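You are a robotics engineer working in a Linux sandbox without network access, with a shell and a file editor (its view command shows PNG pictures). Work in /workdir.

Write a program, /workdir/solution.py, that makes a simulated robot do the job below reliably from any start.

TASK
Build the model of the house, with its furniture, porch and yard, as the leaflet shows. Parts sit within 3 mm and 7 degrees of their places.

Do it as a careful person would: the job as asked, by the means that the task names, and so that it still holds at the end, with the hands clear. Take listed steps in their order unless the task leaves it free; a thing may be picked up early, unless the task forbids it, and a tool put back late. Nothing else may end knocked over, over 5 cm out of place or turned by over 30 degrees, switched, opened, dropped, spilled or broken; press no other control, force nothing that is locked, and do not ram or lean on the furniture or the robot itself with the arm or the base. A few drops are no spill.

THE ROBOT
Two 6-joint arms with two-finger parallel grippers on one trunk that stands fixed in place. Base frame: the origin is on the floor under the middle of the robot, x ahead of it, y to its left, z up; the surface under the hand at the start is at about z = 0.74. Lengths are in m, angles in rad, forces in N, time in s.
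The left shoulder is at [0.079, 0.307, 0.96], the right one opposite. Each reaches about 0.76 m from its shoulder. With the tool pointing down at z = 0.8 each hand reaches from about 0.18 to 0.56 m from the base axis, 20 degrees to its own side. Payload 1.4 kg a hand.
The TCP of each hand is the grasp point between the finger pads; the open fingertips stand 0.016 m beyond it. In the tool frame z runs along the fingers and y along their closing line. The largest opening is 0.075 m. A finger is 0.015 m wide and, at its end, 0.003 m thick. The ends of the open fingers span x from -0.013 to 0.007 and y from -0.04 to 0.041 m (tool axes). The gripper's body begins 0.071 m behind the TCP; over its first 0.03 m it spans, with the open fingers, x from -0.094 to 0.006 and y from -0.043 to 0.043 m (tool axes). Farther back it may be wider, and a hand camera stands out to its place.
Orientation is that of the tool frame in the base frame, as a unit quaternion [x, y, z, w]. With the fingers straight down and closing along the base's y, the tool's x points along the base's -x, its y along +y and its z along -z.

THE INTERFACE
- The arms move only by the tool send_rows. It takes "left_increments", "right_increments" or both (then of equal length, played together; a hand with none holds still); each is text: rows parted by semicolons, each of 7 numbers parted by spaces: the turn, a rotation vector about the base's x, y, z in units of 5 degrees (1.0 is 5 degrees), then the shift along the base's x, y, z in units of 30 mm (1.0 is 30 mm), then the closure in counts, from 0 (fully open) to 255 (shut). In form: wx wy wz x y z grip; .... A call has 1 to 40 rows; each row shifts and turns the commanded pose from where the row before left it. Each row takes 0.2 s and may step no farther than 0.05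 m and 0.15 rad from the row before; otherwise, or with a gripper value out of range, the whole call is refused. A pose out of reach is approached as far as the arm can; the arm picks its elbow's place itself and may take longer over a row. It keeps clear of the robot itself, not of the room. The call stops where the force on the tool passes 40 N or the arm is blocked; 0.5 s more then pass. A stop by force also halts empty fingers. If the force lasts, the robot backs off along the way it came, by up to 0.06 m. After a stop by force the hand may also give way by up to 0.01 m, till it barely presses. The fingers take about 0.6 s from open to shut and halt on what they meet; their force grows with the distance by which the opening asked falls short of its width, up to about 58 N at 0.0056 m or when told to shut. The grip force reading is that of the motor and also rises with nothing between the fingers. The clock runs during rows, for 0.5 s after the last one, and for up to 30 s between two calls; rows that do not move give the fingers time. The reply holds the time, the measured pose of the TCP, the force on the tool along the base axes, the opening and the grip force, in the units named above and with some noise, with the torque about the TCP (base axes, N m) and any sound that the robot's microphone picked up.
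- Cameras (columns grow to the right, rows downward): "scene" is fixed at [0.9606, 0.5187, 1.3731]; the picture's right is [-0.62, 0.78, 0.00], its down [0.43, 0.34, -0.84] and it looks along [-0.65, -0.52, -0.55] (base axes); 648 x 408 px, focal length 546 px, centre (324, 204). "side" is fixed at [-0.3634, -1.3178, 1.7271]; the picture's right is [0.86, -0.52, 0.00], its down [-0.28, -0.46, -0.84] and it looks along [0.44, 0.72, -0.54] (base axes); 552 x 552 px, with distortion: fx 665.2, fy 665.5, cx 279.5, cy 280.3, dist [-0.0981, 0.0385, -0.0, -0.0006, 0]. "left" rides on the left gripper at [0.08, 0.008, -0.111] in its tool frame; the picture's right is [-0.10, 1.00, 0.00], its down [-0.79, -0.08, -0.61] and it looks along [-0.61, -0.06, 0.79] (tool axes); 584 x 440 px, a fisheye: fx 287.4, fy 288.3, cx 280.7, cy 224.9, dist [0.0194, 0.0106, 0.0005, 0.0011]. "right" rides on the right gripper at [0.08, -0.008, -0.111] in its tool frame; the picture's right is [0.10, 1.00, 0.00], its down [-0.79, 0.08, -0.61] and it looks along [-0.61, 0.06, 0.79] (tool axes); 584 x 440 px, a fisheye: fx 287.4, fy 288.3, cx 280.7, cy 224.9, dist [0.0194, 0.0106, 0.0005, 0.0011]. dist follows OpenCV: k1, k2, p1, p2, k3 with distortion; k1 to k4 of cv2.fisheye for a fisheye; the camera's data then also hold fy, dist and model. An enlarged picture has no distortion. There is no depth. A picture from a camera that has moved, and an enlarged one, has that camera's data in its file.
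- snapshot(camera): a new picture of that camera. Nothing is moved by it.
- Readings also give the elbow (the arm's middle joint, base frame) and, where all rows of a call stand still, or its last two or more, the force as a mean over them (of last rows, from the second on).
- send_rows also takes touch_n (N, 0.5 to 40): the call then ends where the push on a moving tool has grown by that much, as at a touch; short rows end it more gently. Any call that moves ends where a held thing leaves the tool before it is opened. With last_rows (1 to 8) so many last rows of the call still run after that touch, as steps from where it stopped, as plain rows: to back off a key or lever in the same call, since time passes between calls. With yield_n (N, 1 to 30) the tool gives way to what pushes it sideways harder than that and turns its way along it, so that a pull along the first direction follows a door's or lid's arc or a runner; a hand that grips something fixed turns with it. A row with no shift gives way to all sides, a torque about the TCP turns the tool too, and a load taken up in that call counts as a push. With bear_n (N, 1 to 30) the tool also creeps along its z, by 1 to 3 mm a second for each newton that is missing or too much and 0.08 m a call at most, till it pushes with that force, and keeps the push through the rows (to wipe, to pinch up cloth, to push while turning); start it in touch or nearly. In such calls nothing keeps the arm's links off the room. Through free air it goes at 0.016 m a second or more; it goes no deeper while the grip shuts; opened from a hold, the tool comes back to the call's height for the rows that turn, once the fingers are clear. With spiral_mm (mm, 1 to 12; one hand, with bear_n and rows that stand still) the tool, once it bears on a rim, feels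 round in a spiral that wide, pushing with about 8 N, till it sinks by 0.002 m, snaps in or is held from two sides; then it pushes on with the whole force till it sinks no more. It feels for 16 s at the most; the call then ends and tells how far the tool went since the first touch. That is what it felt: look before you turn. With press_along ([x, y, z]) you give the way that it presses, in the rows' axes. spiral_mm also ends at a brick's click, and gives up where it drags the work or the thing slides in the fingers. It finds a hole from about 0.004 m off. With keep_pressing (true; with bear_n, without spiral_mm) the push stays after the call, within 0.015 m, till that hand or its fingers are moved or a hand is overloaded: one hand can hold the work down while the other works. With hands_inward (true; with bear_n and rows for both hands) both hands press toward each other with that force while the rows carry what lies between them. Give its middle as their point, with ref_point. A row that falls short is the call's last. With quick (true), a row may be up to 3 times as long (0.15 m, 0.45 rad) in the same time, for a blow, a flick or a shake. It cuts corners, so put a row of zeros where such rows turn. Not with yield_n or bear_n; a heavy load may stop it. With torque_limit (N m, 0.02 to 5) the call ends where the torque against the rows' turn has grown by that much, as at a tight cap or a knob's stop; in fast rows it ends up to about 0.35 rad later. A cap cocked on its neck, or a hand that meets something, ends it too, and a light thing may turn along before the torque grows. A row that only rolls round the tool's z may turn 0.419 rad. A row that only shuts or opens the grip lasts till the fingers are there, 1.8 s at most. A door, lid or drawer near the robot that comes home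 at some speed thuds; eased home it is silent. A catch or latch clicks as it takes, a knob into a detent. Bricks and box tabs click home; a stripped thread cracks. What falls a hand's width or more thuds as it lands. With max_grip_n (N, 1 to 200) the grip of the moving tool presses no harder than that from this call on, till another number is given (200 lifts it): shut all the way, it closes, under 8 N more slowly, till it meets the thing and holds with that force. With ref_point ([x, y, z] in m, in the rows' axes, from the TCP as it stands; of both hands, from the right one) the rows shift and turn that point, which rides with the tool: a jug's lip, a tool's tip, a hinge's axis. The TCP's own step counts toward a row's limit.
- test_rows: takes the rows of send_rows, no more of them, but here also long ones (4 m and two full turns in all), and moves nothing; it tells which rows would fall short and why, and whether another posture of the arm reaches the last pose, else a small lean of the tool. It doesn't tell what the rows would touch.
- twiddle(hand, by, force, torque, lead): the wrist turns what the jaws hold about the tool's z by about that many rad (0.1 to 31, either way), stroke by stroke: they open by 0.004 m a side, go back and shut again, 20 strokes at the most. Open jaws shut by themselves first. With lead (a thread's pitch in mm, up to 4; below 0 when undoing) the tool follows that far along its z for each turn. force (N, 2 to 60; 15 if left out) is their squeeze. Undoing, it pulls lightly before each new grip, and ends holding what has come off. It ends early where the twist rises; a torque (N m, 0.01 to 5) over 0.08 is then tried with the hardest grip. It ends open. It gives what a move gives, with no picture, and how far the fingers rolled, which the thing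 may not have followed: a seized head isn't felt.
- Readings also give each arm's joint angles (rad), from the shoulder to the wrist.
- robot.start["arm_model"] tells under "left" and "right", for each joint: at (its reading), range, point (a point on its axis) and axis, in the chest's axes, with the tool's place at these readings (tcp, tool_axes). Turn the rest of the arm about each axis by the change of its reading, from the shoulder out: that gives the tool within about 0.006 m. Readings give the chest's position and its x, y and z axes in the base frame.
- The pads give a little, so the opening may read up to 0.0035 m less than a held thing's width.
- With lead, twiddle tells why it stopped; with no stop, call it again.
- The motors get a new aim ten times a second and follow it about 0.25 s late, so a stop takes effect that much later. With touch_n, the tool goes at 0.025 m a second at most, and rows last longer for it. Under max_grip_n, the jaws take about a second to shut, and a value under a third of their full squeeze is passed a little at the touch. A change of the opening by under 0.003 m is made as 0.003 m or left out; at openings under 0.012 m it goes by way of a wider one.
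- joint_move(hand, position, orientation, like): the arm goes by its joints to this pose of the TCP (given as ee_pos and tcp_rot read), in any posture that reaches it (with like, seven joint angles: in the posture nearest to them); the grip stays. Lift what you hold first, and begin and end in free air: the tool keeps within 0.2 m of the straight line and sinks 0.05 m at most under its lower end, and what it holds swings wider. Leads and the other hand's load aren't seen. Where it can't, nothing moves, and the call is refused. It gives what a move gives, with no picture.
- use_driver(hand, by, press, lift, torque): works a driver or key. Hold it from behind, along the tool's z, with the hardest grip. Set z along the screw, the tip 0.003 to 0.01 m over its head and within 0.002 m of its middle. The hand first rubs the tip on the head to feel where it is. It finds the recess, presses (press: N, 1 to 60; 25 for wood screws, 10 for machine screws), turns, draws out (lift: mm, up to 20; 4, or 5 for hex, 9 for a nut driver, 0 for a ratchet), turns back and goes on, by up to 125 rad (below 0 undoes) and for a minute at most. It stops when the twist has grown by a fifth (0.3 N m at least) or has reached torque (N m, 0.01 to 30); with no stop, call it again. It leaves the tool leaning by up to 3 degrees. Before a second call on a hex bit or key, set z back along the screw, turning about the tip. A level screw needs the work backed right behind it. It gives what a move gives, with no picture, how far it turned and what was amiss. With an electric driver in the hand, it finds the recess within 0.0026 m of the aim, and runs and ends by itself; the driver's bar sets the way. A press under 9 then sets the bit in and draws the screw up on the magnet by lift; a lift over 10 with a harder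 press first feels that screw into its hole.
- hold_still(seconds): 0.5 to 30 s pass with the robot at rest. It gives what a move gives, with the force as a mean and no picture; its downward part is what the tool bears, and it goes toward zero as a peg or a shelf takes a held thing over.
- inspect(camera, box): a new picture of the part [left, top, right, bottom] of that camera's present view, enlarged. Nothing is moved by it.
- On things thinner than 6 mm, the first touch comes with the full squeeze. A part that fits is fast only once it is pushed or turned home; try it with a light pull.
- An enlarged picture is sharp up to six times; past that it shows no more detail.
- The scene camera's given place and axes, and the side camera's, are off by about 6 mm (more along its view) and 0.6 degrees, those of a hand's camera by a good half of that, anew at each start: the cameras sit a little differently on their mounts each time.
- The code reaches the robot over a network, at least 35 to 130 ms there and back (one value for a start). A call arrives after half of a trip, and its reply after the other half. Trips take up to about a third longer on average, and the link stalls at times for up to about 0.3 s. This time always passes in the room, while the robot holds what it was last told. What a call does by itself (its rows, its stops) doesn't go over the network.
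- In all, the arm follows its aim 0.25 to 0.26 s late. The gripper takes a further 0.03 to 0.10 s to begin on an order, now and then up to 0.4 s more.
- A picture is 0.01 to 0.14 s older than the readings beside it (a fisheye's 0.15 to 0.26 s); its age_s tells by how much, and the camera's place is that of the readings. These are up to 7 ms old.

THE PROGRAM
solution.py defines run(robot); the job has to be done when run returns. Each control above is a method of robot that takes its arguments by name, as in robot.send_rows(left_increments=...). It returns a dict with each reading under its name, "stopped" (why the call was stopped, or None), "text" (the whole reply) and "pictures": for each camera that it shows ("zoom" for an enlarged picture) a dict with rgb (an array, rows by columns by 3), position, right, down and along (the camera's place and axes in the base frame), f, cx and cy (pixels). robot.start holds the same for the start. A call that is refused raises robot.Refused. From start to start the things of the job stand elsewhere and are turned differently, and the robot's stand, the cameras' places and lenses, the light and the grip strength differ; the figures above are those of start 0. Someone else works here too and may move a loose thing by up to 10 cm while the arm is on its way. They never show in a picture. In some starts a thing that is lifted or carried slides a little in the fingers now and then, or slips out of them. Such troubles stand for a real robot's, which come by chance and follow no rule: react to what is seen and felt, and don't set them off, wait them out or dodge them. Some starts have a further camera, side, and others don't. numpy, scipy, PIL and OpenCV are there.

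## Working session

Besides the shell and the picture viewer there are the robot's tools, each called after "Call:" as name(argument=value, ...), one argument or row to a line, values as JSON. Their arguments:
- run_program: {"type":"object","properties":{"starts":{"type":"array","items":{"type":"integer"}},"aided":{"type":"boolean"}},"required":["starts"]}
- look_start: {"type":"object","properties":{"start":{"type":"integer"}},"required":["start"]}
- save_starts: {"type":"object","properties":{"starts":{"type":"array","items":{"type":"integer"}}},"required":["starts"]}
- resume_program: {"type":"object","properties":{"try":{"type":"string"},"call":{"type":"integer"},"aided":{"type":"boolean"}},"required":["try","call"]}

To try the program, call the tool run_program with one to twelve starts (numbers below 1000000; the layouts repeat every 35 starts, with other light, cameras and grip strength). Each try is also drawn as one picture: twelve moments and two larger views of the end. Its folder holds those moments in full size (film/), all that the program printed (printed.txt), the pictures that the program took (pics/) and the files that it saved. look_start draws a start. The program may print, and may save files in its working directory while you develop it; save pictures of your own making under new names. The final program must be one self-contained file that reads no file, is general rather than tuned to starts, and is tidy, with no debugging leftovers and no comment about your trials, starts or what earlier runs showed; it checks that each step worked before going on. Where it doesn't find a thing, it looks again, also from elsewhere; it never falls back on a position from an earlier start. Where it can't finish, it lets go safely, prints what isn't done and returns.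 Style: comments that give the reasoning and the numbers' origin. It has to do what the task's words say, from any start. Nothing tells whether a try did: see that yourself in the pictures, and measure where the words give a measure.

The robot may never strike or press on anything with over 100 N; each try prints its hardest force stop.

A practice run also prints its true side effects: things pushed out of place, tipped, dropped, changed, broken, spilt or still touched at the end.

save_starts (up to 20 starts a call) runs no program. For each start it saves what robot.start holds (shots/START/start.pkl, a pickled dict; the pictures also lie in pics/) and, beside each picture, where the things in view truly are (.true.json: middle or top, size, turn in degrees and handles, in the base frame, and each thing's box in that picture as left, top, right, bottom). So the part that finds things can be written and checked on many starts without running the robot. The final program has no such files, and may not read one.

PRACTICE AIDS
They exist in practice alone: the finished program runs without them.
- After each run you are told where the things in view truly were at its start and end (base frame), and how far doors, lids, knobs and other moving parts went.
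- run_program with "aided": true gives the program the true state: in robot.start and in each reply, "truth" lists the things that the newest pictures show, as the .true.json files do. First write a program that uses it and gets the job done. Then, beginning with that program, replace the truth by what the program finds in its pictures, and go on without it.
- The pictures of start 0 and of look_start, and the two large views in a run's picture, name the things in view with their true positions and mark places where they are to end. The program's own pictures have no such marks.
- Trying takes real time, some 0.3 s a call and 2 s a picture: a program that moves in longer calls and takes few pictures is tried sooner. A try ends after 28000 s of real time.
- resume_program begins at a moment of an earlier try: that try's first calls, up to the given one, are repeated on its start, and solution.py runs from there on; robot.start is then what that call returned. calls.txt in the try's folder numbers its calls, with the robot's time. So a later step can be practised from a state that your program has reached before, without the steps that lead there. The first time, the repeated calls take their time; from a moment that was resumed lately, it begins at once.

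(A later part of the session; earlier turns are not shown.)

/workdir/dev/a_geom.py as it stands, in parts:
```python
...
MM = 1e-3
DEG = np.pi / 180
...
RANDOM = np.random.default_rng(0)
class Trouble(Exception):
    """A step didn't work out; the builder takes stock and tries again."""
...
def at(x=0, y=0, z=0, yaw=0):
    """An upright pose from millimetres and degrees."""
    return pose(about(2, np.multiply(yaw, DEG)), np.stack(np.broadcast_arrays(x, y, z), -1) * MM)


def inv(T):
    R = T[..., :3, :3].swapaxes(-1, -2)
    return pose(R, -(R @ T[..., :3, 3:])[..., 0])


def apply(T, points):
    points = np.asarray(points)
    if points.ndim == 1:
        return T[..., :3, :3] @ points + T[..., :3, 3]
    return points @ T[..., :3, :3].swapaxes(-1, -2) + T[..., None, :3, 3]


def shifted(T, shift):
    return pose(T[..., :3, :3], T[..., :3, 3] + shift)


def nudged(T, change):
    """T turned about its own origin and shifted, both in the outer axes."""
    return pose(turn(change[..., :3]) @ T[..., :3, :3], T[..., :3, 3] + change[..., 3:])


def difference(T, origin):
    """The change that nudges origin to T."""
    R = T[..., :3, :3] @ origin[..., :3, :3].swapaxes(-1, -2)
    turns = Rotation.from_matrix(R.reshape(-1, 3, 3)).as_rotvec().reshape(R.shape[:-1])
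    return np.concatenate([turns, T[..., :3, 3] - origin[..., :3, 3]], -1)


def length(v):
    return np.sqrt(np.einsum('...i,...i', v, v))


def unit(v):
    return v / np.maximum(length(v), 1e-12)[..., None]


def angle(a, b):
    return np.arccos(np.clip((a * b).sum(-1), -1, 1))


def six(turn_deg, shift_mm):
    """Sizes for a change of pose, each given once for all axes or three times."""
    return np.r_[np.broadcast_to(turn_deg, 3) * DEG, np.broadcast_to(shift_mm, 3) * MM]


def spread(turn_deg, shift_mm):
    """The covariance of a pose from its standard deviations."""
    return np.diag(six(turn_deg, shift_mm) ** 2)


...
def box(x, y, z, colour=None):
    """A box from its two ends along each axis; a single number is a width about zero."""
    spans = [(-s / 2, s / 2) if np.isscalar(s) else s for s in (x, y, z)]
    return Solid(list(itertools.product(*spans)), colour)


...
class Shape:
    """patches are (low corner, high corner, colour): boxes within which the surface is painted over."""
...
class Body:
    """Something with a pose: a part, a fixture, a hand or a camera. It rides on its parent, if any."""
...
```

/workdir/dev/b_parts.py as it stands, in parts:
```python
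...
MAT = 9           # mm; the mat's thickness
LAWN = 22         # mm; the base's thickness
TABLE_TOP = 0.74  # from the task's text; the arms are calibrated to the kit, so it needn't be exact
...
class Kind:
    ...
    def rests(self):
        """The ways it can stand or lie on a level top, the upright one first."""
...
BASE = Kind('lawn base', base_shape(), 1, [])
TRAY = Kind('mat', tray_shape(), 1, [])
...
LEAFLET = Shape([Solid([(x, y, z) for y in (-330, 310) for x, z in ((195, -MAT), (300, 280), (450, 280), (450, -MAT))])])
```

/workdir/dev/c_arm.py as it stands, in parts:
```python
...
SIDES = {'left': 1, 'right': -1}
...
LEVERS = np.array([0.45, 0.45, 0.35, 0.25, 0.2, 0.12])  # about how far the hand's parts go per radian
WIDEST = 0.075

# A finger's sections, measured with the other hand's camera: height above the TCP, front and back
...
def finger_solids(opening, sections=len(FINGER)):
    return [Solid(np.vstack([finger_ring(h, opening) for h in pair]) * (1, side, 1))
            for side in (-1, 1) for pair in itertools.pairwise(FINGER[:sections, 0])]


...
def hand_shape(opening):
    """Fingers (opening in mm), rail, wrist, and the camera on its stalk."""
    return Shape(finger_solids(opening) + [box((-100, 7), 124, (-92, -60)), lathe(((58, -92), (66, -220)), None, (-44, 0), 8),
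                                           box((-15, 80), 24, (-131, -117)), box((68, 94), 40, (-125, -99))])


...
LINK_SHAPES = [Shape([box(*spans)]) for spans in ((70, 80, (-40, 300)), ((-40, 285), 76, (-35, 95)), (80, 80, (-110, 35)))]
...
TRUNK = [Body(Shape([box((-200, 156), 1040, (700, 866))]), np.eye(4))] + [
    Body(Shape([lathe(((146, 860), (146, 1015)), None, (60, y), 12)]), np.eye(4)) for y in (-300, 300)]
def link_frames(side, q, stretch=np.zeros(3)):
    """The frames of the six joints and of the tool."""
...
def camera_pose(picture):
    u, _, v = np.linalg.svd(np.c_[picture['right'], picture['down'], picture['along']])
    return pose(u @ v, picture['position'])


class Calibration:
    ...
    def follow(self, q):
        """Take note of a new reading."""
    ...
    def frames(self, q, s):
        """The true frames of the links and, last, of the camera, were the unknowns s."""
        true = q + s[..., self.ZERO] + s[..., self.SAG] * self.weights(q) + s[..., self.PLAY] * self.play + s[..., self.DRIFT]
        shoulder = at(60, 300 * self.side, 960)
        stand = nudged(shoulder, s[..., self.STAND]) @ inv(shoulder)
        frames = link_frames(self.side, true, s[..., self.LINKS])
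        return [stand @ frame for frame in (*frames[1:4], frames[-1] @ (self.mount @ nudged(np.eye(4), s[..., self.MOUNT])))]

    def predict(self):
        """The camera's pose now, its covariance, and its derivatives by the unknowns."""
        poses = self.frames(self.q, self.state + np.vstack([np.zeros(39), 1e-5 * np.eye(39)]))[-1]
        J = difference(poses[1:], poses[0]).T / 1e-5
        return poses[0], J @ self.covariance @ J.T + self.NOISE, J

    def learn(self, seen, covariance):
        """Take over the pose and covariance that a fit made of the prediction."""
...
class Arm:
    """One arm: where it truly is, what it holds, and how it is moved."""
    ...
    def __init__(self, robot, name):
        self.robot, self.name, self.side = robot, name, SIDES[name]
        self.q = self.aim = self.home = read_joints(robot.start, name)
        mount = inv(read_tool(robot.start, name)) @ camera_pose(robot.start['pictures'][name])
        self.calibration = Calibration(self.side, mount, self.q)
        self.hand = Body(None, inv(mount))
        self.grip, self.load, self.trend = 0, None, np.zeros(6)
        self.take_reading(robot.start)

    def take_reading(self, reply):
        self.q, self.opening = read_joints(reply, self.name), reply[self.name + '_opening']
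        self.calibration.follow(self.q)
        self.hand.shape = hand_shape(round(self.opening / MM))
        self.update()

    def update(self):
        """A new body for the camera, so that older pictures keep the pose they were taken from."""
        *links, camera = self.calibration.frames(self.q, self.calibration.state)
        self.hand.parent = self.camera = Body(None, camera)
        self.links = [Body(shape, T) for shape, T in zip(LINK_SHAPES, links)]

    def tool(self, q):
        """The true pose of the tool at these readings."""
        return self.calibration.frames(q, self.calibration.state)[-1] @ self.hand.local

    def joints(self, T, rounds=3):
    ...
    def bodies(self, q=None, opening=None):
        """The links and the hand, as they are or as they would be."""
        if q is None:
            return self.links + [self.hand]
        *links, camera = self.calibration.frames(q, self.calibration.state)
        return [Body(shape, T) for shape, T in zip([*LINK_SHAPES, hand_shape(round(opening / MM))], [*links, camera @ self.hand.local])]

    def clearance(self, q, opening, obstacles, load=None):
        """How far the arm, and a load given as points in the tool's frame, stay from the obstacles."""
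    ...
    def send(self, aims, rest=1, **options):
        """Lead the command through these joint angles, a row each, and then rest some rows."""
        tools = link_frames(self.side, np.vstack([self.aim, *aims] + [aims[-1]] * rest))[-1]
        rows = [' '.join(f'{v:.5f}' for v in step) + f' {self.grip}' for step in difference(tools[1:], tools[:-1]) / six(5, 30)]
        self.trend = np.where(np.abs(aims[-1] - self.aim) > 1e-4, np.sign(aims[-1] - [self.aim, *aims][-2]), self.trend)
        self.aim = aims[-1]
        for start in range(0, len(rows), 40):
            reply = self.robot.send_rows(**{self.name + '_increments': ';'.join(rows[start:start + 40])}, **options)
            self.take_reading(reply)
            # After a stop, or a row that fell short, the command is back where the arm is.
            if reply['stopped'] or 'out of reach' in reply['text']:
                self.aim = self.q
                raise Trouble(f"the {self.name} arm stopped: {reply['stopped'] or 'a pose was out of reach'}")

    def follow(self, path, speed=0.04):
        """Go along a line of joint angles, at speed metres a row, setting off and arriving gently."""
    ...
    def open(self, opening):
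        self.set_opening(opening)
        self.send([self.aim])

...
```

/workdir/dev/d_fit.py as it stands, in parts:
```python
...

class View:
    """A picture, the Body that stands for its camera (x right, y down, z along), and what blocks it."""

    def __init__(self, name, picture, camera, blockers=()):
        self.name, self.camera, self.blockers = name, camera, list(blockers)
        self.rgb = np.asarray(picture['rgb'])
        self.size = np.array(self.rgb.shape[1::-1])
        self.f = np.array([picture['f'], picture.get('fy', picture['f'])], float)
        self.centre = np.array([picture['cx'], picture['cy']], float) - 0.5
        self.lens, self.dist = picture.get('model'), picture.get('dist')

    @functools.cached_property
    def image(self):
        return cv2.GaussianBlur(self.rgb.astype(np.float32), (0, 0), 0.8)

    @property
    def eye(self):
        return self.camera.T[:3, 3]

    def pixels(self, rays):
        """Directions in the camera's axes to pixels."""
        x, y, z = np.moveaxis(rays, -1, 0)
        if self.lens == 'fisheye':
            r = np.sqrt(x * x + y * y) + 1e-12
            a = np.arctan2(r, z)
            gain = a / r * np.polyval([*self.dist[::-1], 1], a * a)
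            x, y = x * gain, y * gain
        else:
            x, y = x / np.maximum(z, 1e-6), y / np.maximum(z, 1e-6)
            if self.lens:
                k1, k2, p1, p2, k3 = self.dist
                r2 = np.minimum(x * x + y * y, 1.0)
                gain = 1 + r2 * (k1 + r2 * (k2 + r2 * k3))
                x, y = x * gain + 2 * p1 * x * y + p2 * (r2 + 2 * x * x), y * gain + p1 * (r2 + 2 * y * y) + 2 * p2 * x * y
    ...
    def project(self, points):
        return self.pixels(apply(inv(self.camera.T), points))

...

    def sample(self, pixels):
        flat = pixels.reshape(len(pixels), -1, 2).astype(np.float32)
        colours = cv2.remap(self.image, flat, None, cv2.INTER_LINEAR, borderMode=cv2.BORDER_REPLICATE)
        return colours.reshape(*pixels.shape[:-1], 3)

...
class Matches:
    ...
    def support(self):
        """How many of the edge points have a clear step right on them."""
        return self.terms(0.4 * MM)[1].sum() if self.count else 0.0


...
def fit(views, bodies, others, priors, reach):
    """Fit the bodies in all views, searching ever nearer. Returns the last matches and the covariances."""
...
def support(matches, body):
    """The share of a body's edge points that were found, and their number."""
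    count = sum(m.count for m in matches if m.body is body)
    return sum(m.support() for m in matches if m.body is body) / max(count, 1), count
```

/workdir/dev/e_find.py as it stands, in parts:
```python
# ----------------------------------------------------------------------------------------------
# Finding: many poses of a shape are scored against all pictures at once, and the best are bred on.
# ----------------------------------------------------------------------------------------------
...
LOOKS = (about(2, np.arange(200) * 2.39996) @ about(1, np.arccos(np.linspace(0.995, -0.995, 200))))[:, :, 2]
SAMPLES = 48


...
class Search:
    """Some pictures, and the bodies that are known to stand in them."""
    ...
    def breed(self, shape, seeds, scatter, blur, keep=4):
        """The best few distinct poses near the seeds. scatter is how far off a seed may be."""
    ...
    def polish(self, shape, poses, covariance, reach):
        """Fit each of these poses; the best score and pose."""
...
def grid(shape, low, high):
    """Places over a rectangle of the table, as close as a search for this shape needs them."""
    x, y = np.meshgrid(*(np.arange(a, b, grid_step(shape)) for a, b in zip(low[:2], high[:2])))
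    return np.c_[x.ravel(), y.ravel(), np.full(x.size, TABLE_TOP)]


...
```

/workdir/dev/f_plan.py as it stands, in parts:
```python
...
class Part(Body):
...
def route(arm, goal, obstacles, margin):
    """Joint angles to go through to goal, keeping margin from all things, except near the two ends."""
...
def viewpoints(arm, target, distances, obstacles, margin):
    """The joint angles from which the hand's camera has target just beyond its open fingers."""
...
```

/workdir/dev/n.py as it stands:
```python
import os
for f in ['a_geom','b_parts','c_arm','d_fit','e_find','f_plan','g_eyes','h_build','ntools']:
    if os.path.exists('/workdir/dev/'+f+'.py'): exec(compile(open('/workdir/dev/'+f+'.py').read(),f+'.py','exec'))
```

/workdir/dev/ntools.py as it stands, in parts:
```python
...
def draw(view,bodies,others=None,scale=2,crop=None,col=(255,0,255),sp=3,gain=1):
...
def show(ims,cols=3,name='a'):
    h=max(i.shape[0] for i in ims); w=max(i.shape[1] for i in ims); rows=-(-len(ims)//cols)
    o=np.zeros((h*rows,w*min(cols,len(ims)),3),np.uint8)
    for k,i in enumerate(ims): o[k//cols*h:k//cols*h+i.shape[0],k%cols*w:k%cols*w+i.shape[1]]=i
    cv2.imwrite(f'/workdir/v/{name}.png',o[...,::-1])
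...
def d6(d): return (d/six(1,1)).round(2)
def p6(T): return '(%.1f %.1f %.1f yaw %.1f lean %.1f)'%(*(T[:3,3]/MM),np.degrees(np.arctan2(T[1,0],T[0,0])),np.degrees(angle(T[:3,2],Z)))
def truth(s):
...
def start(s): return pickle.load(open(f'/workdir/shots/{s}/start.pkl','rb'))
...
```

```bash
cd /workdir/dev; mkdir -p old2; mv t*.py c_fit.py d_arm.py kin.py e[1-6].py th_*.pkl data67.pkl x_exp.py h.py old2/ ; 
cat > g_eyes.py <<'E'


# ----------------------------------------------------------------------------------------------
# The scene: what is known of the room, and the looking that keeps it up to date. Its frame is
# the robot's, except that it is tied to the lawn base, to which the arms are calibrated.
# ----------------------------------------------------------------------------------------------

TOP = Body(Shape([box(3000, 3000, (700, TABLE_TOP / MM))]), np.eye(4))
MAT_TOP, LAWN_TOP = TABLE_TOP + MAT * MM, TABLE_TOP + (MAT + LAWN) * MM
# Until the kit has been looked over, the hands keep above all of it and short of the leaflet.
UNSEEN_KIT = Body(Shape([box(3000, 3000, (700, 865))]), np.eye(4))
UNSEEN_LEAFLET = Body(Shape([box((530, 900), 3000, (700, 1100))]), np.eye(4))
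MARGIN = 18 * MM  # what a travelling hand keeps from everything


def level(T, z):
    return at(T[0, 3] / MM, T[1, 3] / MM, z / MM, np.arctan2(T[1, 0], T[0, 0]) / DEG)


class Scene:
    def __init__(self, robot):
        self.robot, self.lenses = robot, robot.start['pictures']
        self.arms = [Arm(robot, name) for name in SIDES]
        self.base = self.tray = None
        self.things, self.keep_out = [TOP], [UNSEEN_KIT, UNSEEN_LEAFLET]

    def other(self, arm):
        return self.arms[1 - self.arms.index(arm)]

    def obstacles(self, *but):
        return [thing for thing in self.things + self.keep_out if thing not in but]

    def travel(self, arm, goal):
        """Go to these joint angles through free air; the other arm makes way if it has to."""
        other, things = self.other(arm), self.obstacles(arm.load)
        ahead = np.linspace(arm.q, goal, 12)[1:]
        if not other.parked and not other.load and arm.clearance(ahead, WIDEST, other.bodies()).min() < MARGIN:
            self.park(other)
        for q in route(arm, goal, things + other.bodies(), MARGIN):
            arm.follow([q])

    def park(self, arm):
        if not arm.parked:
            for q in route(arm, PARKED, self.obstacles(arm.load) + self.other(arm).bodies(), MARGIN):
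                arm.follow([q])

    def pictures(self, arms, points=None, border=0.03):
        """New views from these hands, enlarged to the points and a border round them if that shows more."""
        replies = []
        for arm in arms:
            frame = None if points is None else View(self.lenses[arm.name], arm.camera).frame(points, border)
            replies.append(self.robot.inspect(camera=arm.name, box=frame) if frame else self.robot.snapshot(camera=arm.name))
        for arm in self.arms:
            arm.take_reading(replies[-1])
        blockers = TRUNK + [Body(body.shape, body.local, body.parent) for arm in self.arms for body in arm.bodies()]
        return [View(*reply['pictures'].values(), arm.camera, blockers) for arm, reply in zip(arms, replies)]

    def measure(self, views, doubts, landmarks, reach, needed):
        """Fit the hands' cameras and the bodies in doubts, {body: covariance}, to new views.

        Says whether the needed bodies showed. If so, the result is kept and the arms learn from it.
        """
        arms = [arm for arm in self.arms if any(view.camera is arm.camera for view in views)]
        priors = {body: (body.local, doubt) for body, doubt in doubts.items()}
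        priors |= {arm.camera: arm.calibration.predict()[:2] for arm in arms}
        matches, covariances = fit(views, list(dict.fromkeys([*doubts, *landmarks])), self.things, priors, reach)
        if any(support(matches, body) < SHOWN for body in needed):
            for body, (local, _) in priors.items():
                body.local = local
            return False
        for arm in arms:
            arm.calibration.learn(arm.camera.local, covariances[arm.camera])
        return True

    def look(self, arm, target, earlier):
        """A whole picture of a place, from as different a side from the earlier views as can be."""
        q = viewpoints(arm, target, (0.24, 0.3), self.obstacles(), MARGIN)
        if not len(q):
            return None
        cameras = arm.cameras(q)
        sight = unit(target - cameras[:, :3, 3])
        novelty = np.min([np.full(len(q), 1.2)] + [angle(sight, unit(target - view.eye)) + 0.3 * angle(cameras[:, :3, 0], view.camera.T[:3, 0])
                                                   for view in earlier], 0)
        # From 35 degrees off the vertical, tops and sides show about equally well.
        worth = novelty - (angle(sight, -Z) - 35 * DEG) ** 2 - 0.1 * length((q - arm.q) * LEVERS)
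        self.travel(arm, q[worth.argmax()])
        return self.pictures([arm])[0]

    def search_base(self, view, seeds=None):
        """The base's score and pose as one view has it, with the camera up to some degrees off."""
        search = Search([view], [TOP])
        if seeds is None:
            seeds = shifted(search.seeds(BASE, BASE.rests[:1], grid(BASE.shape, (0.2, -0.3), (0.6, 0.2))), Z * MAT * MM)
        scatter = six((2, 2, 3), 8)
        return search.polish(BASE.shape, search.breed(BASE.shape, seeds, scatter, 8 * MM), np.diag(scatter ** 2), 6 * MM)

    def calibrate(self, arm):
        """Views of the base from all round, until five have taught the arm where it truly is."""
        views, good = [], []
        while len(good) < 5:
            if len(views) > 11:
                raise Trouble(f'the {arm.name} hand cannot see the lawn base')
            view = self.look(arm, self.base.middle if self.base else np.array([0.37, -0.06, LAWN_TOP]), views)
            views.append(view)
            camera, doubt, _ = arm.calibration.predict()
            seeds = camera @ inv(nudged(camera, RANDOM.multivariate_normal(np.zeros(6), 2 * doubt, 2500))) @ self.base.T if good else None
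            score, T = self.search_base(view, seeds)
            if score > FOUND:
                self.base = self.base or self.set_base(T)
                view.camera.local = self.base.T @ inv(T) @ camera
                if self.measure([view], {}, [self.base], 2.5 * MM, [self.base]):
                    good.append(view)
        return good

    def set_base(self, rough):
        """The fixed cameras know their places better than a raw hand does: one that agrees sets the frame."""
        blockers = TRUNK + [body for arm in self.arms for body in arm.bodies(arm.home, WIDEST)]
        for name in self.lenses.keys() & {'scene'}:
            score, T = self.search_base(View(self.lenses[name], Body(None, camera_pose(self.lenses[name])), blockers))
            if score > FOUND and np.all(np.abs(difference(T, rough)) < six(12, 70)):
                rough = T
        self.things.append(Part(BASE, level(rough, LAWN_TOP)))
        return self.things[-1]

    def measure_fingers(self, arm):
        """The camera's mount is off by some millimetres; its own fingers, narrow and wide, tell how."""
        doubt = spread(0.35, (3, 3, 5))
        for opening in (0.014, WIDEST):
            arm.open(opening)
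            tips = Shape(finger_solids(arm.opening / MM, 5))
            view, = self.pictures([arm], apply(arm.hand.T, tips.corners), 0.012)
            view.camera, view.blockers = Body(None, np.eye(4)), []
            fingers = Body(tips, arm.hand.local)
            if opening < WIDEST:
                seeds = nudged(fingers.T, RANDOM.multivariate_normal(np.zeros(6), doubt, 2000))
                fingers.local = Search([view], []).breed(tips, seeds, six(0.1, 1), 0.8 * MM, 1)[0]
            matches, covariances = fit([view], [fingers], [], {fingers: (arm.hand.local, doubt)}, 2 * MM)
            if support(matches, fingers) < SHOWN:
                return False
            arm.hand.local, doubt = fingers.local, covariances[fingers] + spread(0.1, (0.2, 0.2, 2))
        return True

    def find_tray(self, views):
        """The mat lies lengthwise before the robot, under the base."""
        search = Search(views, self.things)
        x, y, yaw = (v.ravel() for v in np.meshgrid(np.arange(-90, 91, 9), np.arange(-120, 121, 9), np.arange(-15, 16, 1.5)))
        seeds = at(x + self.base.T[0, 3] / MM, y + self.base.T[1, 3] / MM, MAT_TOP / MM, yaw)
        scatter = six((0.01, 0.01, 0.8), (5, 5, 0.1))
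        score, T = search.polish(TRAY.shape, search.breed(TRAY.shape, seeds, scatter, 6 * MM), np.diag(scatter ** 2), 4 * MM)
        if score < FOUND / 2:
            raise Trouble('the mat is not to be seen')
        self.tray = Part(TRAY, T)
        self.things.append(self.tray)
        self.keep_out = [UNSEEN_KIT, Body(LEAFLET, np.eye(4), self.tray)]

    def look_over(self, arm, places, views):
        """Add a view of each of these places to views."""
        for place in places:
            view = self.look(arm, place, views[-3:])
            if view:
                self.measure([view], {}, [self.base, self.tray], 6 * MM, [self.tray])
                views.append(view)

    def survey(self):
        views = []
        for arm in self.arms:
            self.park(self.other(arm))
            views += self.calibrate(arm)
            for _ in range(4):
                if self.measure_fingers(arm):
                    break
                self.look(arm, self.base.middle, views)
        self.find_tray(views)
        for arm in self.arms[::-1]:
            self.park(self.other(arm))
            places = np.array([(-60, 250, 30), (110, 250, 30), (-60, 400, 0), (90, 400, 0), (200, 400, 0)]) * (1, arm.side, 1) * MM
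            self.look_over(arm, apply(self.tray.T, places), views)
        return views
E
python3 - <<'E'
import re
def sub(f,a,b,n=1):
    s=open(f).read(); assert s.count(a)>=1,(f,a); open(f,'w').write(s.replace(a,b) if n==0 else s.replace(a,b,n))
sub('d_fit.py',"""    def __init__(self, name, picture, camera, blockers=()):
        self.name, self.camera, self.blockers = name, camera, list(blockers)""","""    def __init__(self, picture, camera, blockers=()):
        self.camera, self.blockers = camera, list(blockers)""")
sub('d_fit.py',"""    def sample(self, pixels):""",'''    def frame(self, points, border):
        """The square to enlarge so as to show these points, or None if the whole picture does as well."""
        pixels = self.project(points)
        low, high = pixels.min(0), pixels.max(0)
        side = max((high - low).max() + 2 * border * self.f[0] / length(points - self.eye).mean(), self.size[0] / 6)
        corner = np.clip((low + high - side) / 2, 0, self.size - side)
        return [int(v) for v in (*corner, *(corner + side))] if side < 0.7 * self.size[1] else None

    def sample(self, pixels):''')
sub('d_fit.py','''    """The share of a body's edge points that were found, and their number."""
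    count = sum(m.count for m in matches if m.body is body)
    return sum(m.support() for m in matches if m.body is body) / max(count, 1), count''','''    """The share of a body's edge points that were found; a mere handful counts for little."""
    own = [m for m in matches if m.body is body]
    return sum(m.support() for m in own) / (sum(m.count for m in own) + 10)''')
sub('d_fit.py','''class View:''','''SHOWN = 0.4  # the support from which a body counts as seen


class View:''')
sub('e_find.py','''SAMPLES = 48''','''SAMPLES = 48
FOUND = 0.25  # the score from which a shape counts as found''')
sub('c_arm.py','''WIDEST = 0.075''','''WIDEST = 0.075
PARKED = np.array([-0.6, -0.05, 1.85, 1.3, np.pi / 2, 0])  # an idle arm waits high up, out to its own side''')
sub('c_arm.py','''    def tool(self, q):
        """The true pose of the tool at these readings."""
        return self.calibration.frames(q, self.calibration.state)[-1] @ self.hand.local
''','''    @property
    def parked(self):
        return np.allclose(self.aim, PARKED, atol=0.02)

    def cameras(self, q):
        """The true pose of the camera at these readings."""
        return self.calibration.frames(q, self.calibration.state)[-1]

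    def tool(self, q):
        return self.cameras(q) @ self.hand.local
''')
E
cat > z_log.py <<'E'


# ======================= dev only =======================
import pickle, time, io, traceback
np.set_printoptions(precision=2, suppress=True, linewidth=200)
def d6(d): return (d / six(1, 1)).round(1)
def p6(T): return '(%.1f %.1f %.1f yaw %.1f lean %.1f)' % (*(T[:3, 3] / MM), np.degrees(np.arctan2(T[1, 0], T[0, 0])), np.degrees(angle(T[:3, 2], Z)))
def name_of(b): return getattr(getattr(b, 'kind', None), 'name', 'cam' if b.shape is None else 'body').replace(' ', '_')[:9]
SHARED = {n: v for n, v in globals().items() if isinstance(v, (Kind, Body, Shape))}
SHARED |= {n + '.shape': v.shape for n, v in SHARED.items() if isinstance(v, (Kind, Body))}
SHARED |= {'TRUNK%d' % i: b for i, b in enumerate(TRUNK)} | {'LINK%d' % i: b for i, b in enumerate(LINK_SHAPES)} | {'hand%d' % i: hand_shape(i) for i in range(77)}
SHARED_ID = {id(v): n for n, v in SHARED.items()}
class Packer(pickle.Pickler):
    def persistent_id(self, o):
        if isinstance(o, Recorder): return 'ROBOT'
        if isinstance(o, np.ndarray) and o.ndim == 3 and o.size > 100000: return ('pic', PICS[id(o)][0]) if id(o) in PICS else ('drop', 0)
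        return SHARED_ID.get(id(o))
    def reducer_override(self, o):
        if type(o) in CLASSES.values(): return (object.__new__, (type(o),), {k: v for k, v in o.__dict__.items() if k != 'image'})
        return NotImplemented
class Unpacker(pickle.Unpickler):
    folder, robot = '.', None
    def persistent_load(self, n):
        if n == 'ROBOT': return self.robot
        if isinstance(n, tuple):
            if n[0] != 'pic': return None
            a = cv2.imread('%s/rec/%03d.png' % (self.folder, n[1]))[..., ::-1].copy(); return a
        return SHARED[n]
    def find_class(self, module, name):
        return CLASSES[name] if name in CLASSES else super().find_class(module, name)
CLASSES = {n: v for n, v in globals().items() if isinstance(v, type) and v.__module__ == Body.__module__ and n not in ('Packer', 'Unpacker')}
import sys, types, os
sys.modules['devclasses'] = types.ModuleType('devclasses')
for n, v in CLASSES.items(): v.__module__ = 'devclasses'; setattr(sys.modules['devclasses'], n, v)
PICS = {}
def dump(o, name):
    with open('rec/%s.pkl' % name, 'wb') as f: Packer(f).dump(o)
def load(folder, name, robot=None):
    u = Unpacker(open('%s/rec/%s.pkl' % (folder, name), 'rb')); u.folder, u.robot = folder, robot; return u.load()
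class Recorder:
    def __init__(self, robot):
        os.makedirs('rec', exist_ok=True); self.robot, self.start, self.Refused, self.calls, self.moves, self.t = robot, robot.start, robot.Refused, 0, [], 0
        self.keep(robot.start)
    def keep(self, r):
        self.last = r
        for p in r.get('pictures', {}).values():
            p['rgb'] = np.asarray(p['rgb']); PICS[id(p['rgb'])] = (len(PICS), p['rgb']); cv2.imwrite('rec/%03d.png' % (len(PICS) - 1), p['rgb'][..., ::-1])
    def __getattr__(self, name):
        def call(**k):
            r = getattr(self.robot, name)(**k); self.calls += 1; self.keep(r)
            self.moves.append((name, k, {a: b for a, b in r.items() if a != 'pictures'}))
            extra = [l for l in r['text'].split('\n') if any(w in l.lower() for w in ('sound', 'hear', 'thud', 'click'))]
            if r['stopped'] or extra: print('  !! call', self.calls, r['stopped'], extra)
            return r
        return call
def wrap(owner, name):
    def deco(f):
        old = owner[name] if isinstance(owner, dict) else getattr(owner, name)
        new = lambda *a, **k: f(old, *a, **k)
        owner.__setitem__(name, new) if isinstance(owner, dict) else setattr(owner, name, new)
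    return deco
LAST = {}
@wrap(globals(), 'fit')
def _(old, views, bodies, others, priors, reach):
    m, c = old(views, bodies, others, priors, reach)
    LAST.update(m=m, c=c, d={b: difference(b.local, T) for b, (T, _) in priors.items()}, s={b: support(m, b) for b in bodies}); return m, c
@wrap(Scene, 'measure')
def _(old, self, views, doubts, landmarks, reach, needed):
    n = [PICS.get(id(v.rgb), (-1,))[0] for v in views]
    LAST['n'] = LAST.get('n', 0) + 1; dump((self, views, doubts, landmarks, reach, needed), 'm%03d' % LAST['n'])
    ok = old(self, views, doubts, landmarks, reach, needed)
    print('  m%d c%d pics%s %s' % (LAST['n'], self.robot.calls, n, 'ok' if ok else 'FAILED'), *('%s %.2f' % (name_of(b), s) for b, s in LAST['s'].items() if b in needed or b in doubts or b is self.base),
          '|', *('%s%s' % (name_of(b), d6(d)) for b, d in LAST['d'].items()))
    return ok
@wrap(Scene, 'search_base')
def _(old, self, view, seeds=None):
    s, T = old(self, view, seeds); print('  base search %.2f' % s, p6(T)); return s, T
@wrap(Scene, 'measure_fingers')
def _(old, self, arm):
    before = arm.hand.local; ok = old(self, arm); print('  fingers', arm.name, ok, list(LAST['s'].values()), d6(difference(inv(arm.hand.local), inv(before)))); return ok
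@wrap(Scene, 'find_tray')
def _(old, self, views):
    dump((self, views), 'tray'); old(self, views); print('  tray', p6(self.tray.T))
E
cat > z_run.py <<'E'
def run(robot):
    robot = Recorder(robot); t = time.time()
    scene = Scene(robot)
    try:
        views = scene.survey()
        dump((scene, views), 'survey')
    except Exception: traceback.print_exc(file=sys.stdout)
    pickle.dump(robot.moves, open('rec/moves.pkl', 'wb')); print('time', time.time() - t, robot.calls)
E
cat a_geom.py b_parts.py c_arm.py d_fit.py e_find.py f_plan.py g_eyes.py z_log.py z_run.py > ../solution.py
sed -i "s/'h_build','ntools'/'h_build','z_log','ntools'/" n.py
cat > u7.py <<'E'
exec(open('n.py').read())
for s in (1,-1): print(p6(link_frames(s,PARKED)[-1]))
class R: start=start(1)
a=Arm(R,'left'); print(a.clearance(PARKED[None],WIDEST,[]))
E
python3 u7.py
```

```text
(245.8 427.1 984.5 yaw -145.6 lean 177.6)
(245.8 -427.1 984.5 yaw 145.6 lean 177.6)
[0.02]
```

Call:
run_program(
  starts=[1,2,19],
)

```text
start 1: the program ran to its end; ended at 10 s after 3 calls; force stops 0; side effects: none; picture: runs/012_start1/film.png
truly, at the start (base frame, m): model lawn base middle [0.345, -0.05, 0.76], turned -90.0 degrees; brick doorway wall middle [0.245, 0.2, 0.788], turned -90.0 degrees; long brick wall middle [0.335, 0.2, 0.788], turned -90.0 degrees; short brick wall middle [0.44, 0.135, 0.788], turned 0.0 degrees; short brick wall middle [0.44, 0.225, 0.788], turned 0.0 degrees; long blue wall middle [0.2, 0.2, 0.788], turned -90.0 degrees; long blue wall middle [0.29, 0.2, 0.788], turned -90.0 degrees; short blue wall middle [0.44, 0.18, 0.788], turned 0.0 degrees; short blue wall middle [0.44, 0.27, 0.788], turned 0.0 degrees; tiny dining table middle [0.239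, 0.363, 0.764], turned -140.0 degrees; tiny sofa middle [0.326, 0.317, 0.764], turned -44.0 degrees; tiny bed middle [0.409, 0.365, 0.764], turned 16.0 degrees; porch column middle [0.47, -0.44, 0.785], turned -90.0 degrees; porch column middle [0.26, -0.44, 0.785], turned -90.0 degrees; porch roof middle [0.511, 0.358, 0.761], turned -127.0 degrees; model tree middle [0.369, -0.461, 0.782], turned -140.0 degrees
truly, at the end (base frame, m): model lawn base middle [0.345, -0.05, 0.76], turned -90.0 degrees; brick doorway wall middle [0.245, 0.2, 0.788], turned -90.0 degrees; long brick wall middle [0.335, 0.2, 0.788], turned -90.0 degrees; short brick wall middle [0.44, 0.135, 0.788], turned 0.0 degrees; short brick wall middle [0.44, 0.225, 0.788], turned 0.0 degrees; long blue wall middle [0.2, 0.2, 0.788], turned -90.0 degrees; long blue wall middle [0.29, 0.2, 0.788], turned -90.0 degrees; short blue wall middle [0.44, 0.18, 0.788], turned 0.0 degrees; short blue wall middle [0.44, 0.27, 0.788], turned 0.0 degrees; tiny dining table middle [0.239, 0.363, 0.764], turned -140.0 degrees; tiny sofa middle [0.326, 0.317, 0.764], turned -44.0 degrees; tiny bed middle [0.409, 0.365, 0.764], turned 16.0 degrees; porch column middle [0.47, -0.44, 0.785], turned -90.0 degrees; porch column middle [0.26, -0.44, 0.785], turned -90.0 degrees; porch roof middle [0.511, 0.358, 0.761], turned -127.0 degrees; model tree middle [0.369, -0.461, 0.782], turned -140.0 degrees
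Traceback (most recent call last):
  File "solution.py", line 1599, in run
    views = scene.survey()
  File "solution.py", line 1501, in survey
    views += self.calibrate(arm)
             ~~~~~~~~~~~~~~^^^^^
  File "solution.py", line 1436, in calibrate
    view = self.look(arm, self.base.middle if self.base else np.array([0.37, -0.06, LAWN_TOP]), views)
  File "solution.py", line 1420, in look
    return self.pictures([arm])[0]
           ~~~~~~~~~~~~~^^^^^^^
  File "solution.py", line 1387, in pictures
    arm.take_reading(replies[-1])
    ~~~~~~~~~~~~~~~~^^^^^^^^^^^^^
  File "solution.py", line 649, in take_reading
    self.q, self.opening = read_joints(reply, self.name), reply[self.name + '_opening']
                           ~~~~~~~~~~~^^^^^^^^^^^^^^^^^^
  File "solution.py", line 560, in read_joints
    q = np.delete(reply[name + '_joint angles'], 2)
                  ~~~~~^^^^^^^^^^^^^^^^^^^^^^^^
KeyError: 'left_joint angles'
time 5.408600330352783 3

start 2: the program ran to its end; ended at 10 s after 3 calls; force stops 0; side effects: none; picture: runs/012_start2/film.png
truly, at the start (base frame, m): model lawn base middle [0.315, -0.026, 0.76], turned 89.0 degrees; brick doorway wall middle [0.245, 0.2, 0.788], turned -90.0 degrees; long brick wall middle [0.335, 0.2, 0.788], turned -90.0 degrees; short brick wall middle [0.44, 0.135, 0.788], turned 0.0 degrees; short brick wall middle [0.44, 0.225, 0.788], turned 0.0 degrees; long blue wall middle [0.2, 0.2, 0.788], turned -90.0 degrees; long blue wall middle [0.29, 0.2, 0.788], turned -90.0 degrees; short blue wall middle [0.44, 0.18, 0.788], turned 0.0 degrees; short blue wall middle [0.44, 0.27, 0.788], turned 0.0 degrees; tiny dining table middle [0.245, 0.427, 0.753], turned 68.0 degrees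; tiny sofa middle [0.316, 0.378, 0.764], turned -40.0 degrees; tiny bed middle [0.407, 0.44, 0.755], turned 161.0 degrees; porch column middle [0.47, -0.44, 0.785], turned -90.0 degrees; porch column middle [0.26, -0.44, 0.785], turned -90.0 degrees; porch roof middle [0.507, 0.326, 0.761], turned 28.0 degrees; model tree middle [0.315, -0.44, 0.786], turned -90.0 degrees
truly, at the end (base frame, m): model lawn base middle [0.315, -0.026, 0.76], turned 89.0 degrees; brick doorway wall middle [0.245, 0.2, 0.788], turned -90.0 degrees; long brick wall middle [0.335, 0.2, 0.788], turned -90.0 degrees; short brick wall middle [0.44, 0.135, 0.788], turned 0.0 degrees; short brick wall middle [0.44, 0.225, 0.788], turned 0.0 degrees; long blue wall middle [0.2, 0.2, 0.788], turned -90.0 degrees; long blue wall middle [0.29, 0.2, 0.788], turned -90.0 degrees; short blue wall middle [0.44, 0.18, 0.788], turned 0.0 degrees; short blue wall middle [0.44, 0.27, 0.788], turned 0.0 degrees; tiny dining table middle [0.245, 0.427, 0.753], turned 68.0 degrees; tiny sofa middle [0.316, 0.378, 0.764], turned -40.0 degrees; tiny bed middle [0.407, 0.44, 0.755], turned 161.0 degrees; porch column middle [0.47, -0.44, 0.785], turned -90.0 degrees; porch column middle [0.26, -0.44, 0.785], turned -90.0 degrees; porch roof middle [0.507, 0.326, 0.761], turned 28.0 degrees; model tree middle [0.315, -0.44, 0.786], turned -90.0 degrees
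Traceback (most recent call last):
  File "solution.py", line 1599, in run
    views = scene.survey()
  File "solution.py", line 1501, in survey
    views += self.calibrate(arm)
             ~~~~~~~~~~~~~~^^^^^
  File "solution.py", line 1436, in calibrate
    view = self.look(arm, self.base.middle if self.base else np.array([0.37, -0.06, LAWN_TOP]), views)
  File "solution.py", line 1420, in look
    return self.pictures([arm])[0]
           ~~~~~~~~~~~~~^^^^^^^
  File "solution.py", line 1387, in pictures
    arm.take_reading(replies[-1])
    ~~~~~~~~~~~~~~~~^^^^^^^^^^^^^
  File "solution.py", line 649, in take_reading
    self.q, self.opening = read_joints(reply, self.name), reply[self.name + '_opening']
                           ~~~~~~~~~~~^^^^^^^^^^^^^^^^^^
  File "solution.py", line 560, in read_joints
    q = np.delete(reply[name + '_joint angles'], 2)
                  ~~~~~^^^^^^^^^^^^^^^^^^^^^^^^
KeyError: 'left_joint angles'
time 6.013598442077637 3

start 19: the program ran to its end; ended at 11 s after 3 calls; force stops 0; side effects: none; picture: runs/012_start19/film.png
truly, at the start (base frame, m): model lawn base middle [0.367, -0.028, 0.76], turned 175.0 degrees; brick doorway wall middle [0.245, 0.2, 0.788], turned -90.0 degrees; long brick wall middle [0.335, 0.2, 0.788], turned -90.0 degrees; short brick wall middle [0.44, 0.135, 0.788], turned 0.0 degrees; short brick wall middle [0.44, 0.225, 0.788], turned 0.0 degrees; long blue wall middle [0.2, 0.2, 0.788], turned -90.0 degrees; long blue wall middle [0.29, 0.2, 0.788], turned -90.0 degrees; short blue wall middle [0.44, 0.18, 0.788], turned 0.0 degrees; short blue wall middle [0.44, 0.27, 0.788], turned 0.0 degrees; tiny dining table middle [0.215, 0.335, 0.764], turned -90.0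 degrees; tiny sofa middle [0.501, 0.434, 0.752], turned 173.0 degrees; tiny bed middle [0.409, 0.387, 0.764], turned -156.0 degrees; porch column middle [0.47, -0.44, 0.785], turned -90.0 degrees; porch column middle [0.26, -0.44, 0.785], turned -90.0 degrees; porch roof middle [0.488, 0.348, 0.761], turned -153.0 degrees; model tree middle [0.309, -0.408, 0.782], turned 80.0 degrees
truly, at the end (base frame, m): model lawn base middle [0.367, -0.028, 0.76], turned 175.0 degrees; brick doorway wall middle [0.245, 0.2, 0.788], turned -90.0 degrees; long brick wall middle [0.335, 0.2, 0.788], turned -90.0 degrees; short brick wall middle [0.44, 0.135, 0.788], turned 0.0 degrees; short brick wall middle [0.44, 0.225, 0.788], turned 0.0 degrees; long blue wall middle [0.2, 0.2, 0.788], turned -90.0 degrees; long blue wall middle [0.29, 0.2, 0.788], turned -90.0 degrees; short blue wall middle [0.44, 0.18, 0.788], turned 0.0 degrees; short blue wall middle [0.44, 0.27, 0.788], turned 0.0 degrees; tiny dining table middle [0.215, 0.335, 0.764], turned -90.0 degrees; tiny sofa middle [0.501, 0.434, 0.752], turned 173.0 degrees; tiny bed middle [0.409, 0.387, 0.764], turned -156.0 degrees; porch column middle [0.47, -0.44, 0.785], turned -90.0 degrees; porch column middle [0.26, -0.44, 0.785], turned -90.0 degrees; porch roof middle [0.488, 0.348, 0.761], turned -153.0 degrees; model tree middle [0.309, -0.408, 0.782], turned 80.0 degrees
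Traceback (most recent call last):
  File "solution.py", line 1599, in run
    views = scene.survey()
  File "solution.py", line 1501, in survey
    views += self.calibrate(arm)
             ~~~~~~~~~~~~~~^^^^^
  File "solution.py", line 1436, in calibrate
    view = self.look(arm, self.base.middle if self.base else np.array([0.37, -0.06, LAWN_TOP]), views)
  File "solution.py", line 1420, in look
    return self.pictures([arm])[0]
           ~~~~~~~~~~~~~^^^^^^^
  File "solution.py", line 1387, in pictures
    arm.take_reading(replies[-1])
    ~~~~~~~~~~~~~~~~^^^^^^^^^^^^^
  File "solution.py", line 649, in take_reading
    self.q, self.opening = read_joints(reply, self.name), reply[self.name + '_opening']
                           ~~~~~~~~~~~^^^^^^^^^^^^^^^^^^
  File "solution.py", line 560, in read_joints
    q = np.delete(reply[name + '_joint angles'], 2)
                  ~~~~~^^^^^^^^^^^^^^^^^^^^^^^^
KeyError: 'left_joint angles'
time 6.244457483291626 3
```

```bash
cd /workdir; python3 -c "
import pickle
m=pickle.load(open('runs/012_start1/rec/moves.pkl','rb'))
for n,k,r in m: print(n,{a:str(b)[:60] for a,b in k.items()},r if n!='send_rows' else r['text'])
"; cat runs/012_start1/calls.txt | cut -c1-200; ls runs/012_start1 runs/012_start1/pics
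```

```text
send_rows {'right_increments': '0.00212 -0.00991 -0.24405 0.01405 -0.21029 -0.04466 0;0.0033'} t: 3.9
left_ee_pos: [0.2975, 0.4001, 0.9691]
left_tcp_rot: [0.001, 1.0, 0.01, -0.006]
left_ft_force: [0.0, 0.1, -0.3]
left_wrist_torque: [-0.01, 0.0, 0.01]
left_opening: 0.075
left_grip_force: 0.0
left_joint angles: [-0.328, 0.106, 0.0, 1.758, 1.283, 1.593, -0.332]
left_elbow: [0.1062, 0.316, 1.222]
right_ee_pos: [0.2447, -0.4281, 0.9846]
right_tcp_rot: [0.295, 0.955, -0.005, 0.017]
right_ft_force: [1.3, 1.2, 0.5]
right_wrist_torque: [-0.02, 0.05, -0.06]
right_opening: 0.075
right_grip_force: 0.0
right_joint angles: [-0.606, -0.045, 0.0, 1.845, 1.306, 1.569, -0.005]
right_elbow: [0.067, -0.305, 1.224]
right joints allow a turn about the tool's z of: [2.094, -2.094]
chest position: [-0.0001, 0.0001, 0.96]
chest axes: [[1.0, 0.0, 0.0], [0.0, 1.0, 0.0], [0.0, 0.0, 1.0]]
send_rows {'left_increments': '-0.10120 -0.11890 0.04123 0.16844 -0.18919 -0.06955 0;-0.214'} t: 9.7
left_ee_pos: [0.3608, 0.0365, 0.9225]
left_tcp_rot: [-0.04, 0.952, -0.303, -0.001]
left_ft_force: [0.6, 0.7, 0.1]
left_wrist_torque: [0.0, 0.01, -0.02]
left_opening: 0.075
left_grip_force: 0.2
left_joint angles: [0.45, 0.37, 0.0, 1.758, 0.695, 1.037, 0.62]
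left_elbow: [0.1639, 0.2499, 1.2061]
right_ee_pos: [0.2448, -0.4281, 0.9845]
right_tcp_rot: [0.295, 0.955, -0.005, 0.017]
right_ft_force: [1.2, -1.2, 0.5]
right_wrist_torque: [0.02, -0.01, -0.04]
right_opening: 0.075
right_grip_force: 0.0
right_joint angles: [-0.604, -0.045, 0.0, 1.847, 1.306, 1.571, -0.005]
right_elbow: [0.067, -0.305, 1.224]
left joints allow a turn about the tool's z of: [2.793, -1.396]
chest position: [-0.0001, 0.0001, 0.96]
chest axes: [[1.0, 0.0, 0.0], [0.0, 1.0, 0.0], [0.0, 0.0, 1.0]]
snapshot {'camera': 'left'} {'stopped': None, 'text': 'taken', 'taken': ''}
1 3.9 s send_rows
2 9.7 s send_rows
3 9.7 s snapshot
runs/012_start1:
calls.txt
film
film.png
pics
printed.txt
rec
solution.py

runs/012_start1/pics:
000_left.json
000_left.png
000_right.json
000_right.png
000_scene.json
000_scene.png
000_side.json
000_side.png
004_left.json
004_left.png
```

```bash
cd /workdir/dev; cat > ed.py <<'E'
def sub(f,a,b,n=1):
    s=open(f).read(); assert s.count(a)>=1,(f,a); assert n==0 or s.count(a)==1,(f,a,s.count(a)); open(f,'w').write(s.replace(a,b))
def between(f,a,b,new):
    s=open(f).read(); i=s.index(a); j=s.index(b,i+1) if b else len(s); open(f,'w').write(s[:i]+new+s[j:])
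E
cat > mk <<'E'
#!/bin/sh
cd /workdir/dev; cat a_geom.py b_parts.py c_arm.py d_fit.py e_find.py f_plan.py g_eyes.py $(ls h_build.py 2>/dev/null) z_log.py ${1:-z_run.py} > ../solution.py; python3 -m pyflakes ../solution.py 2>/dev/null; python3 -c "exec(compile(open('../solution.py').read(),'s','exec'),{'__name__':'sol'})"
E
chmod +x mk
python3 - <<'E'
from ed import *
sub('c_arm.py',"""            self.take_reading(reply)
""","""            self.take_reading(reply)
            self.other.take_reading(reply)
""")
sub('c_arm.py',"self.grip, self.load, self.trend = 0, None, np.zeros(6)","self.grip, self.load, self.other, self.trend = 0, None, None, np.zeros(6)")
sub('g_eyes.py',"""        self.arms = [Arm(robot, name) for name in SIDES]
""","""        self.arms = left, right = Arm(robot, 'left'), Arm(robot, 'right')
        left.other, right.other = right, left
""")
sub('g_eyes.py',"""    def other(self, arm):
        return self.arms[1 - self.arms.index(arm)]

""","")
sub('g_eyes.py',"self.other(arm)","arm.other",0)
sub('g_eyes.py',"""        for arm in self.arms:
            arm.take_reading(replies[-1])
""","")
sub('g_eyes.py',"""        for arm in arms:
            frame =""","""        for arm in arms:
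            arm.update()
            frame =""")
E
./mk
```

```text
(no output)
```

Call:
run_program(
  starts=[1],
)

```text
start 1: the program ran to its end; ended at 172 s after 56 calls; force stops 0; side effects: none; picture: runs/013_start1/film.png
truly, at the start (base frame, m): model lawn base middle [0.345, -0.05, 0.76], turned -90.0 degrees; brick doorway wall middle [0.245, 0.2, 0.788], turned -90.0 degrees; long brick wall middle [0.335, 0.2, 0.788], turned -90.0 degrees; short brick wall middle [0.44, 0.135, 0.788], turned 0.0 degrees; short brick wall middle [0.44, 0.225, 0.788], turned 0.0 degrees; long blue wall middle [0.2, 0.2, 0.788], turned -90.0 degrees; long blue wall middle [0.29, 0.2, 0.788], turned -90.0 degrees; short blue wall middle [0.44, 0.18, 0.788], turned 0.0 degrees; short blue wall middle [0.44, 0.27, 0.788], turned 0.0 degrees; tiny dining table middle [0.239, 0.363, 0.764], turned -140.0 degrees; tiny sofa middle [0.326, 0.317, 0.764], turned -44.0 degrees; tiny bed middle [0.409, 0.365, 0.764], turned 16.0 degrees; porch column middle [0.47, -0.44, 0.785], turned -90.0 degrees; porch column middle [0.26, -0.44, 0.785], turned -90.0 degrees; porch roof middle [0.511, 0.358, 0.761], turned -127.0 degrees; model tree middle [0.369, -0.461, 0.782], turned -140.0 degrees
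truly, at the end (base frame, m): model lawn base middle [0.345, -0.05, 0.76], turned -90.0 degrees; brick doorway wall middle [0.245, 0.2, 0.788], turned -90.0 degrees; long brick wall middle [0.335, 0.2, 0.788], turned -90.0 degrees; short brick wall middle [0.44, 0.135, 0.788], turned 0.0 degrees; short brick wall middle [0.44, 0.225, 0.788], turned 0.0 degrees; long blue wall middle [0.2, 0.2, 0.788], turned -90.0 degrees; long blue wall middle [0.29, 0.2, 0.788], turned -90.0 degrees; short blue wall middle [0.44, 0.18, 0.788], turned 0.0 degrees; short blue wall middle [0.44, 0.27, 0.788], turned 0.0 degrees; tiny dining table middle [0.239, 0.363, 0.764], turned -140.0 degrees; tiny sofa middle [0.326, 0.317, 0.764], turned -44.0 degrees; tiny bed middle [0.409, 0.365, 0.764], turned 16.0 degrees; porch column middle [0.47, -0.44, 0.785], turned -90.0 degrees; porch column middle [0.26, -0.44, 0.785], turned -90.0 degrees; porch roof middle [0.511, 0.358, 0.761], turned -127.0 degrees; model tree middle [0.369, -0.461, 0.782], turned -140.0 degrees
  base search 0.62 (352.9 -64.8 774.9 yaw -91.4 lean 5.5)
  base search 0.57 (349.3 -51.1 761.0 yaw -89.6 lean 0.7)
  m1 c3 pics[4] ok lawn_base 0.79 | cam[ 1.9  5.2  1.7 13.4  4.   7.5]
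  base search 0.63 (355.6 -52.8 774.3 yaw -90.1 lean 0.4)
  m2 c6 pics[5] ok lawn_base 0.81 | cam[-0.3  0.3  0.4 -6.3  4.  -4.7]
  base search 0.62 (348.9 -55.1 773.7 yaw -89.6 lean 0.3)
  m3 c8 pics[6] ok lawn_base 0.81 | cam[ 0.3 -0.   0.   0.3  2.8 -2.9]
  base search 0.55 (348.5 -52.1 770.3 yaw -89.7 lean 0.6)
  m4 c10 pics[7] ok lawn_base 0.80 | cam[ 0.4  0.   0.1  0.8 -0.9  0.8]
  base search 0.63 (350.8 -49.1 770.0 yaw -89.3 lean 0.1)
  m5 c12 pics[8] ok lawn_base 0.81 | cam[-0.1 -0.1 -0.3 -1.  -2.   0.7]
  fingers left True [np.float64(0.4540286059964766)] [-0.2 -0.7  0.   1.1 -2.6 -0.5]
  base search 0.38 (352.1 -44.3 775.9 yaw -90.2 lean 3.4)
  m6 c20 pics[11] ok lawn_base 0.77 | cam[-0.8  3.3  0.6 11.9 -4.7  2.2]
  base search 0.53 (349.1 -43.1 778.8 yaw -89.9 lean 1.3)
  m7 c22 pics[12] ok lawn_base 0.78 | cam[-1.1  0.7  0.3  2.6 -4.6 -6.5]
  base search 0.61 (353.8 -51.3 772.1 yaw -90.0 lean 0.7)
  m8 c25 pics[13] ok lawn_base 0.79 | cam[-0.5  0.3  0.3 -2.7  2.8 -1.1]
  base search 0.56 (348.1 -50.9 770.9 yaw -89.6 lean 0.4)
  m9 c27 pics[14] ok lawn_base 0.77 | cam[-0.2 -0.2  0.   0.4  0.6 -0.1]
  base search 0.60 (348.6 -52.2 772.0 yaw -89.7 lean 0.2)
  m10 c29 pics[15] ok lawn_base 0.78 | cam[ 0.1 -0.   0.1  0.6  0.6 -0.8]
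  fingers right True [np.float64(0.49138786589999345)] [-0.2 -0.4  0.1 -0.7  0.4  0.8]
  tray (338.8 -50.5 749.3 yaw 0.3 lean 0.0)
  m11 c35 pics[18] ok lawn_base 0.80 mat 0.66 | cam[ 0.3 -0.2 -0.4 -0.3 -0.3 -1.6]
  m12 c37 pics[19] ok lawn_base 0.81 mat 0.71 | cam[ 0.1  0.5 -0.1  1.4 -0.1 -2. ]
  m13 c40 pics[20] ok lawn_base 0.00 mat 0.59 | cam[ 0.3  0.   0.2 -1.1 -2.   1.1]
  m14 c43 pics[21] ok lawn_base 0.00 mat 0.66 | cam[-0.  -0.5 -0.   0.4  1.   0.8]
  m15 c45 pics[22] ok lawn_base 0.46 mat 0.71 | cam[-0.1  0.  -0.2  1.1 -0.4 -0.2]
  m16 c48 pics[23] ok lawn_base 0.77 mat 0.52 | cam[-0.2  0.1 -0.2  0.2  2.9  1.9]
  m17 c50 pics[24] ok lawn_base 0.76 mat 0.55 | cam[-0.4  0.   0.1 -0.8 -3.1 -1.5]
  m18 c52 pics[25] ok lawn_base 0.00 mat 0.43 | cam[-1.2 -0.2 -0.1 -1.6  0.7  1.5]
  m19 c54 pics[26] ok lawn_base 0.65 mat 0.59 | cam[-0.1  0.1 -0.   0.2 -2.  -1.6]
  m20 c56 pics[27] ok lawn_base 0.28 mat 0.49 | cam[ 0.2  0.  -0.2  0.2 -2.3 -2.5]
time 102.83731698989868 56
```

```bash
cd /workdir/dev; cat > v1.py <<'E'
exec(open('n.py').read())
F='/workdir/runs/013_start1'; sc,views=load(F,'survey')
ims=[draw(v,[sc.tray,sc.base],scale=.75,sp=6,gain=1.3) for v in views[10:20]]
show([ims[i] for i in (0,2,4,5,6,7,8,9)]+[cv2.resize(cv2.imread(F+'/rec/009.png')[...,::-1],(330,330))],3)
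E
python3 v1.py
```

```text
(no output)
```

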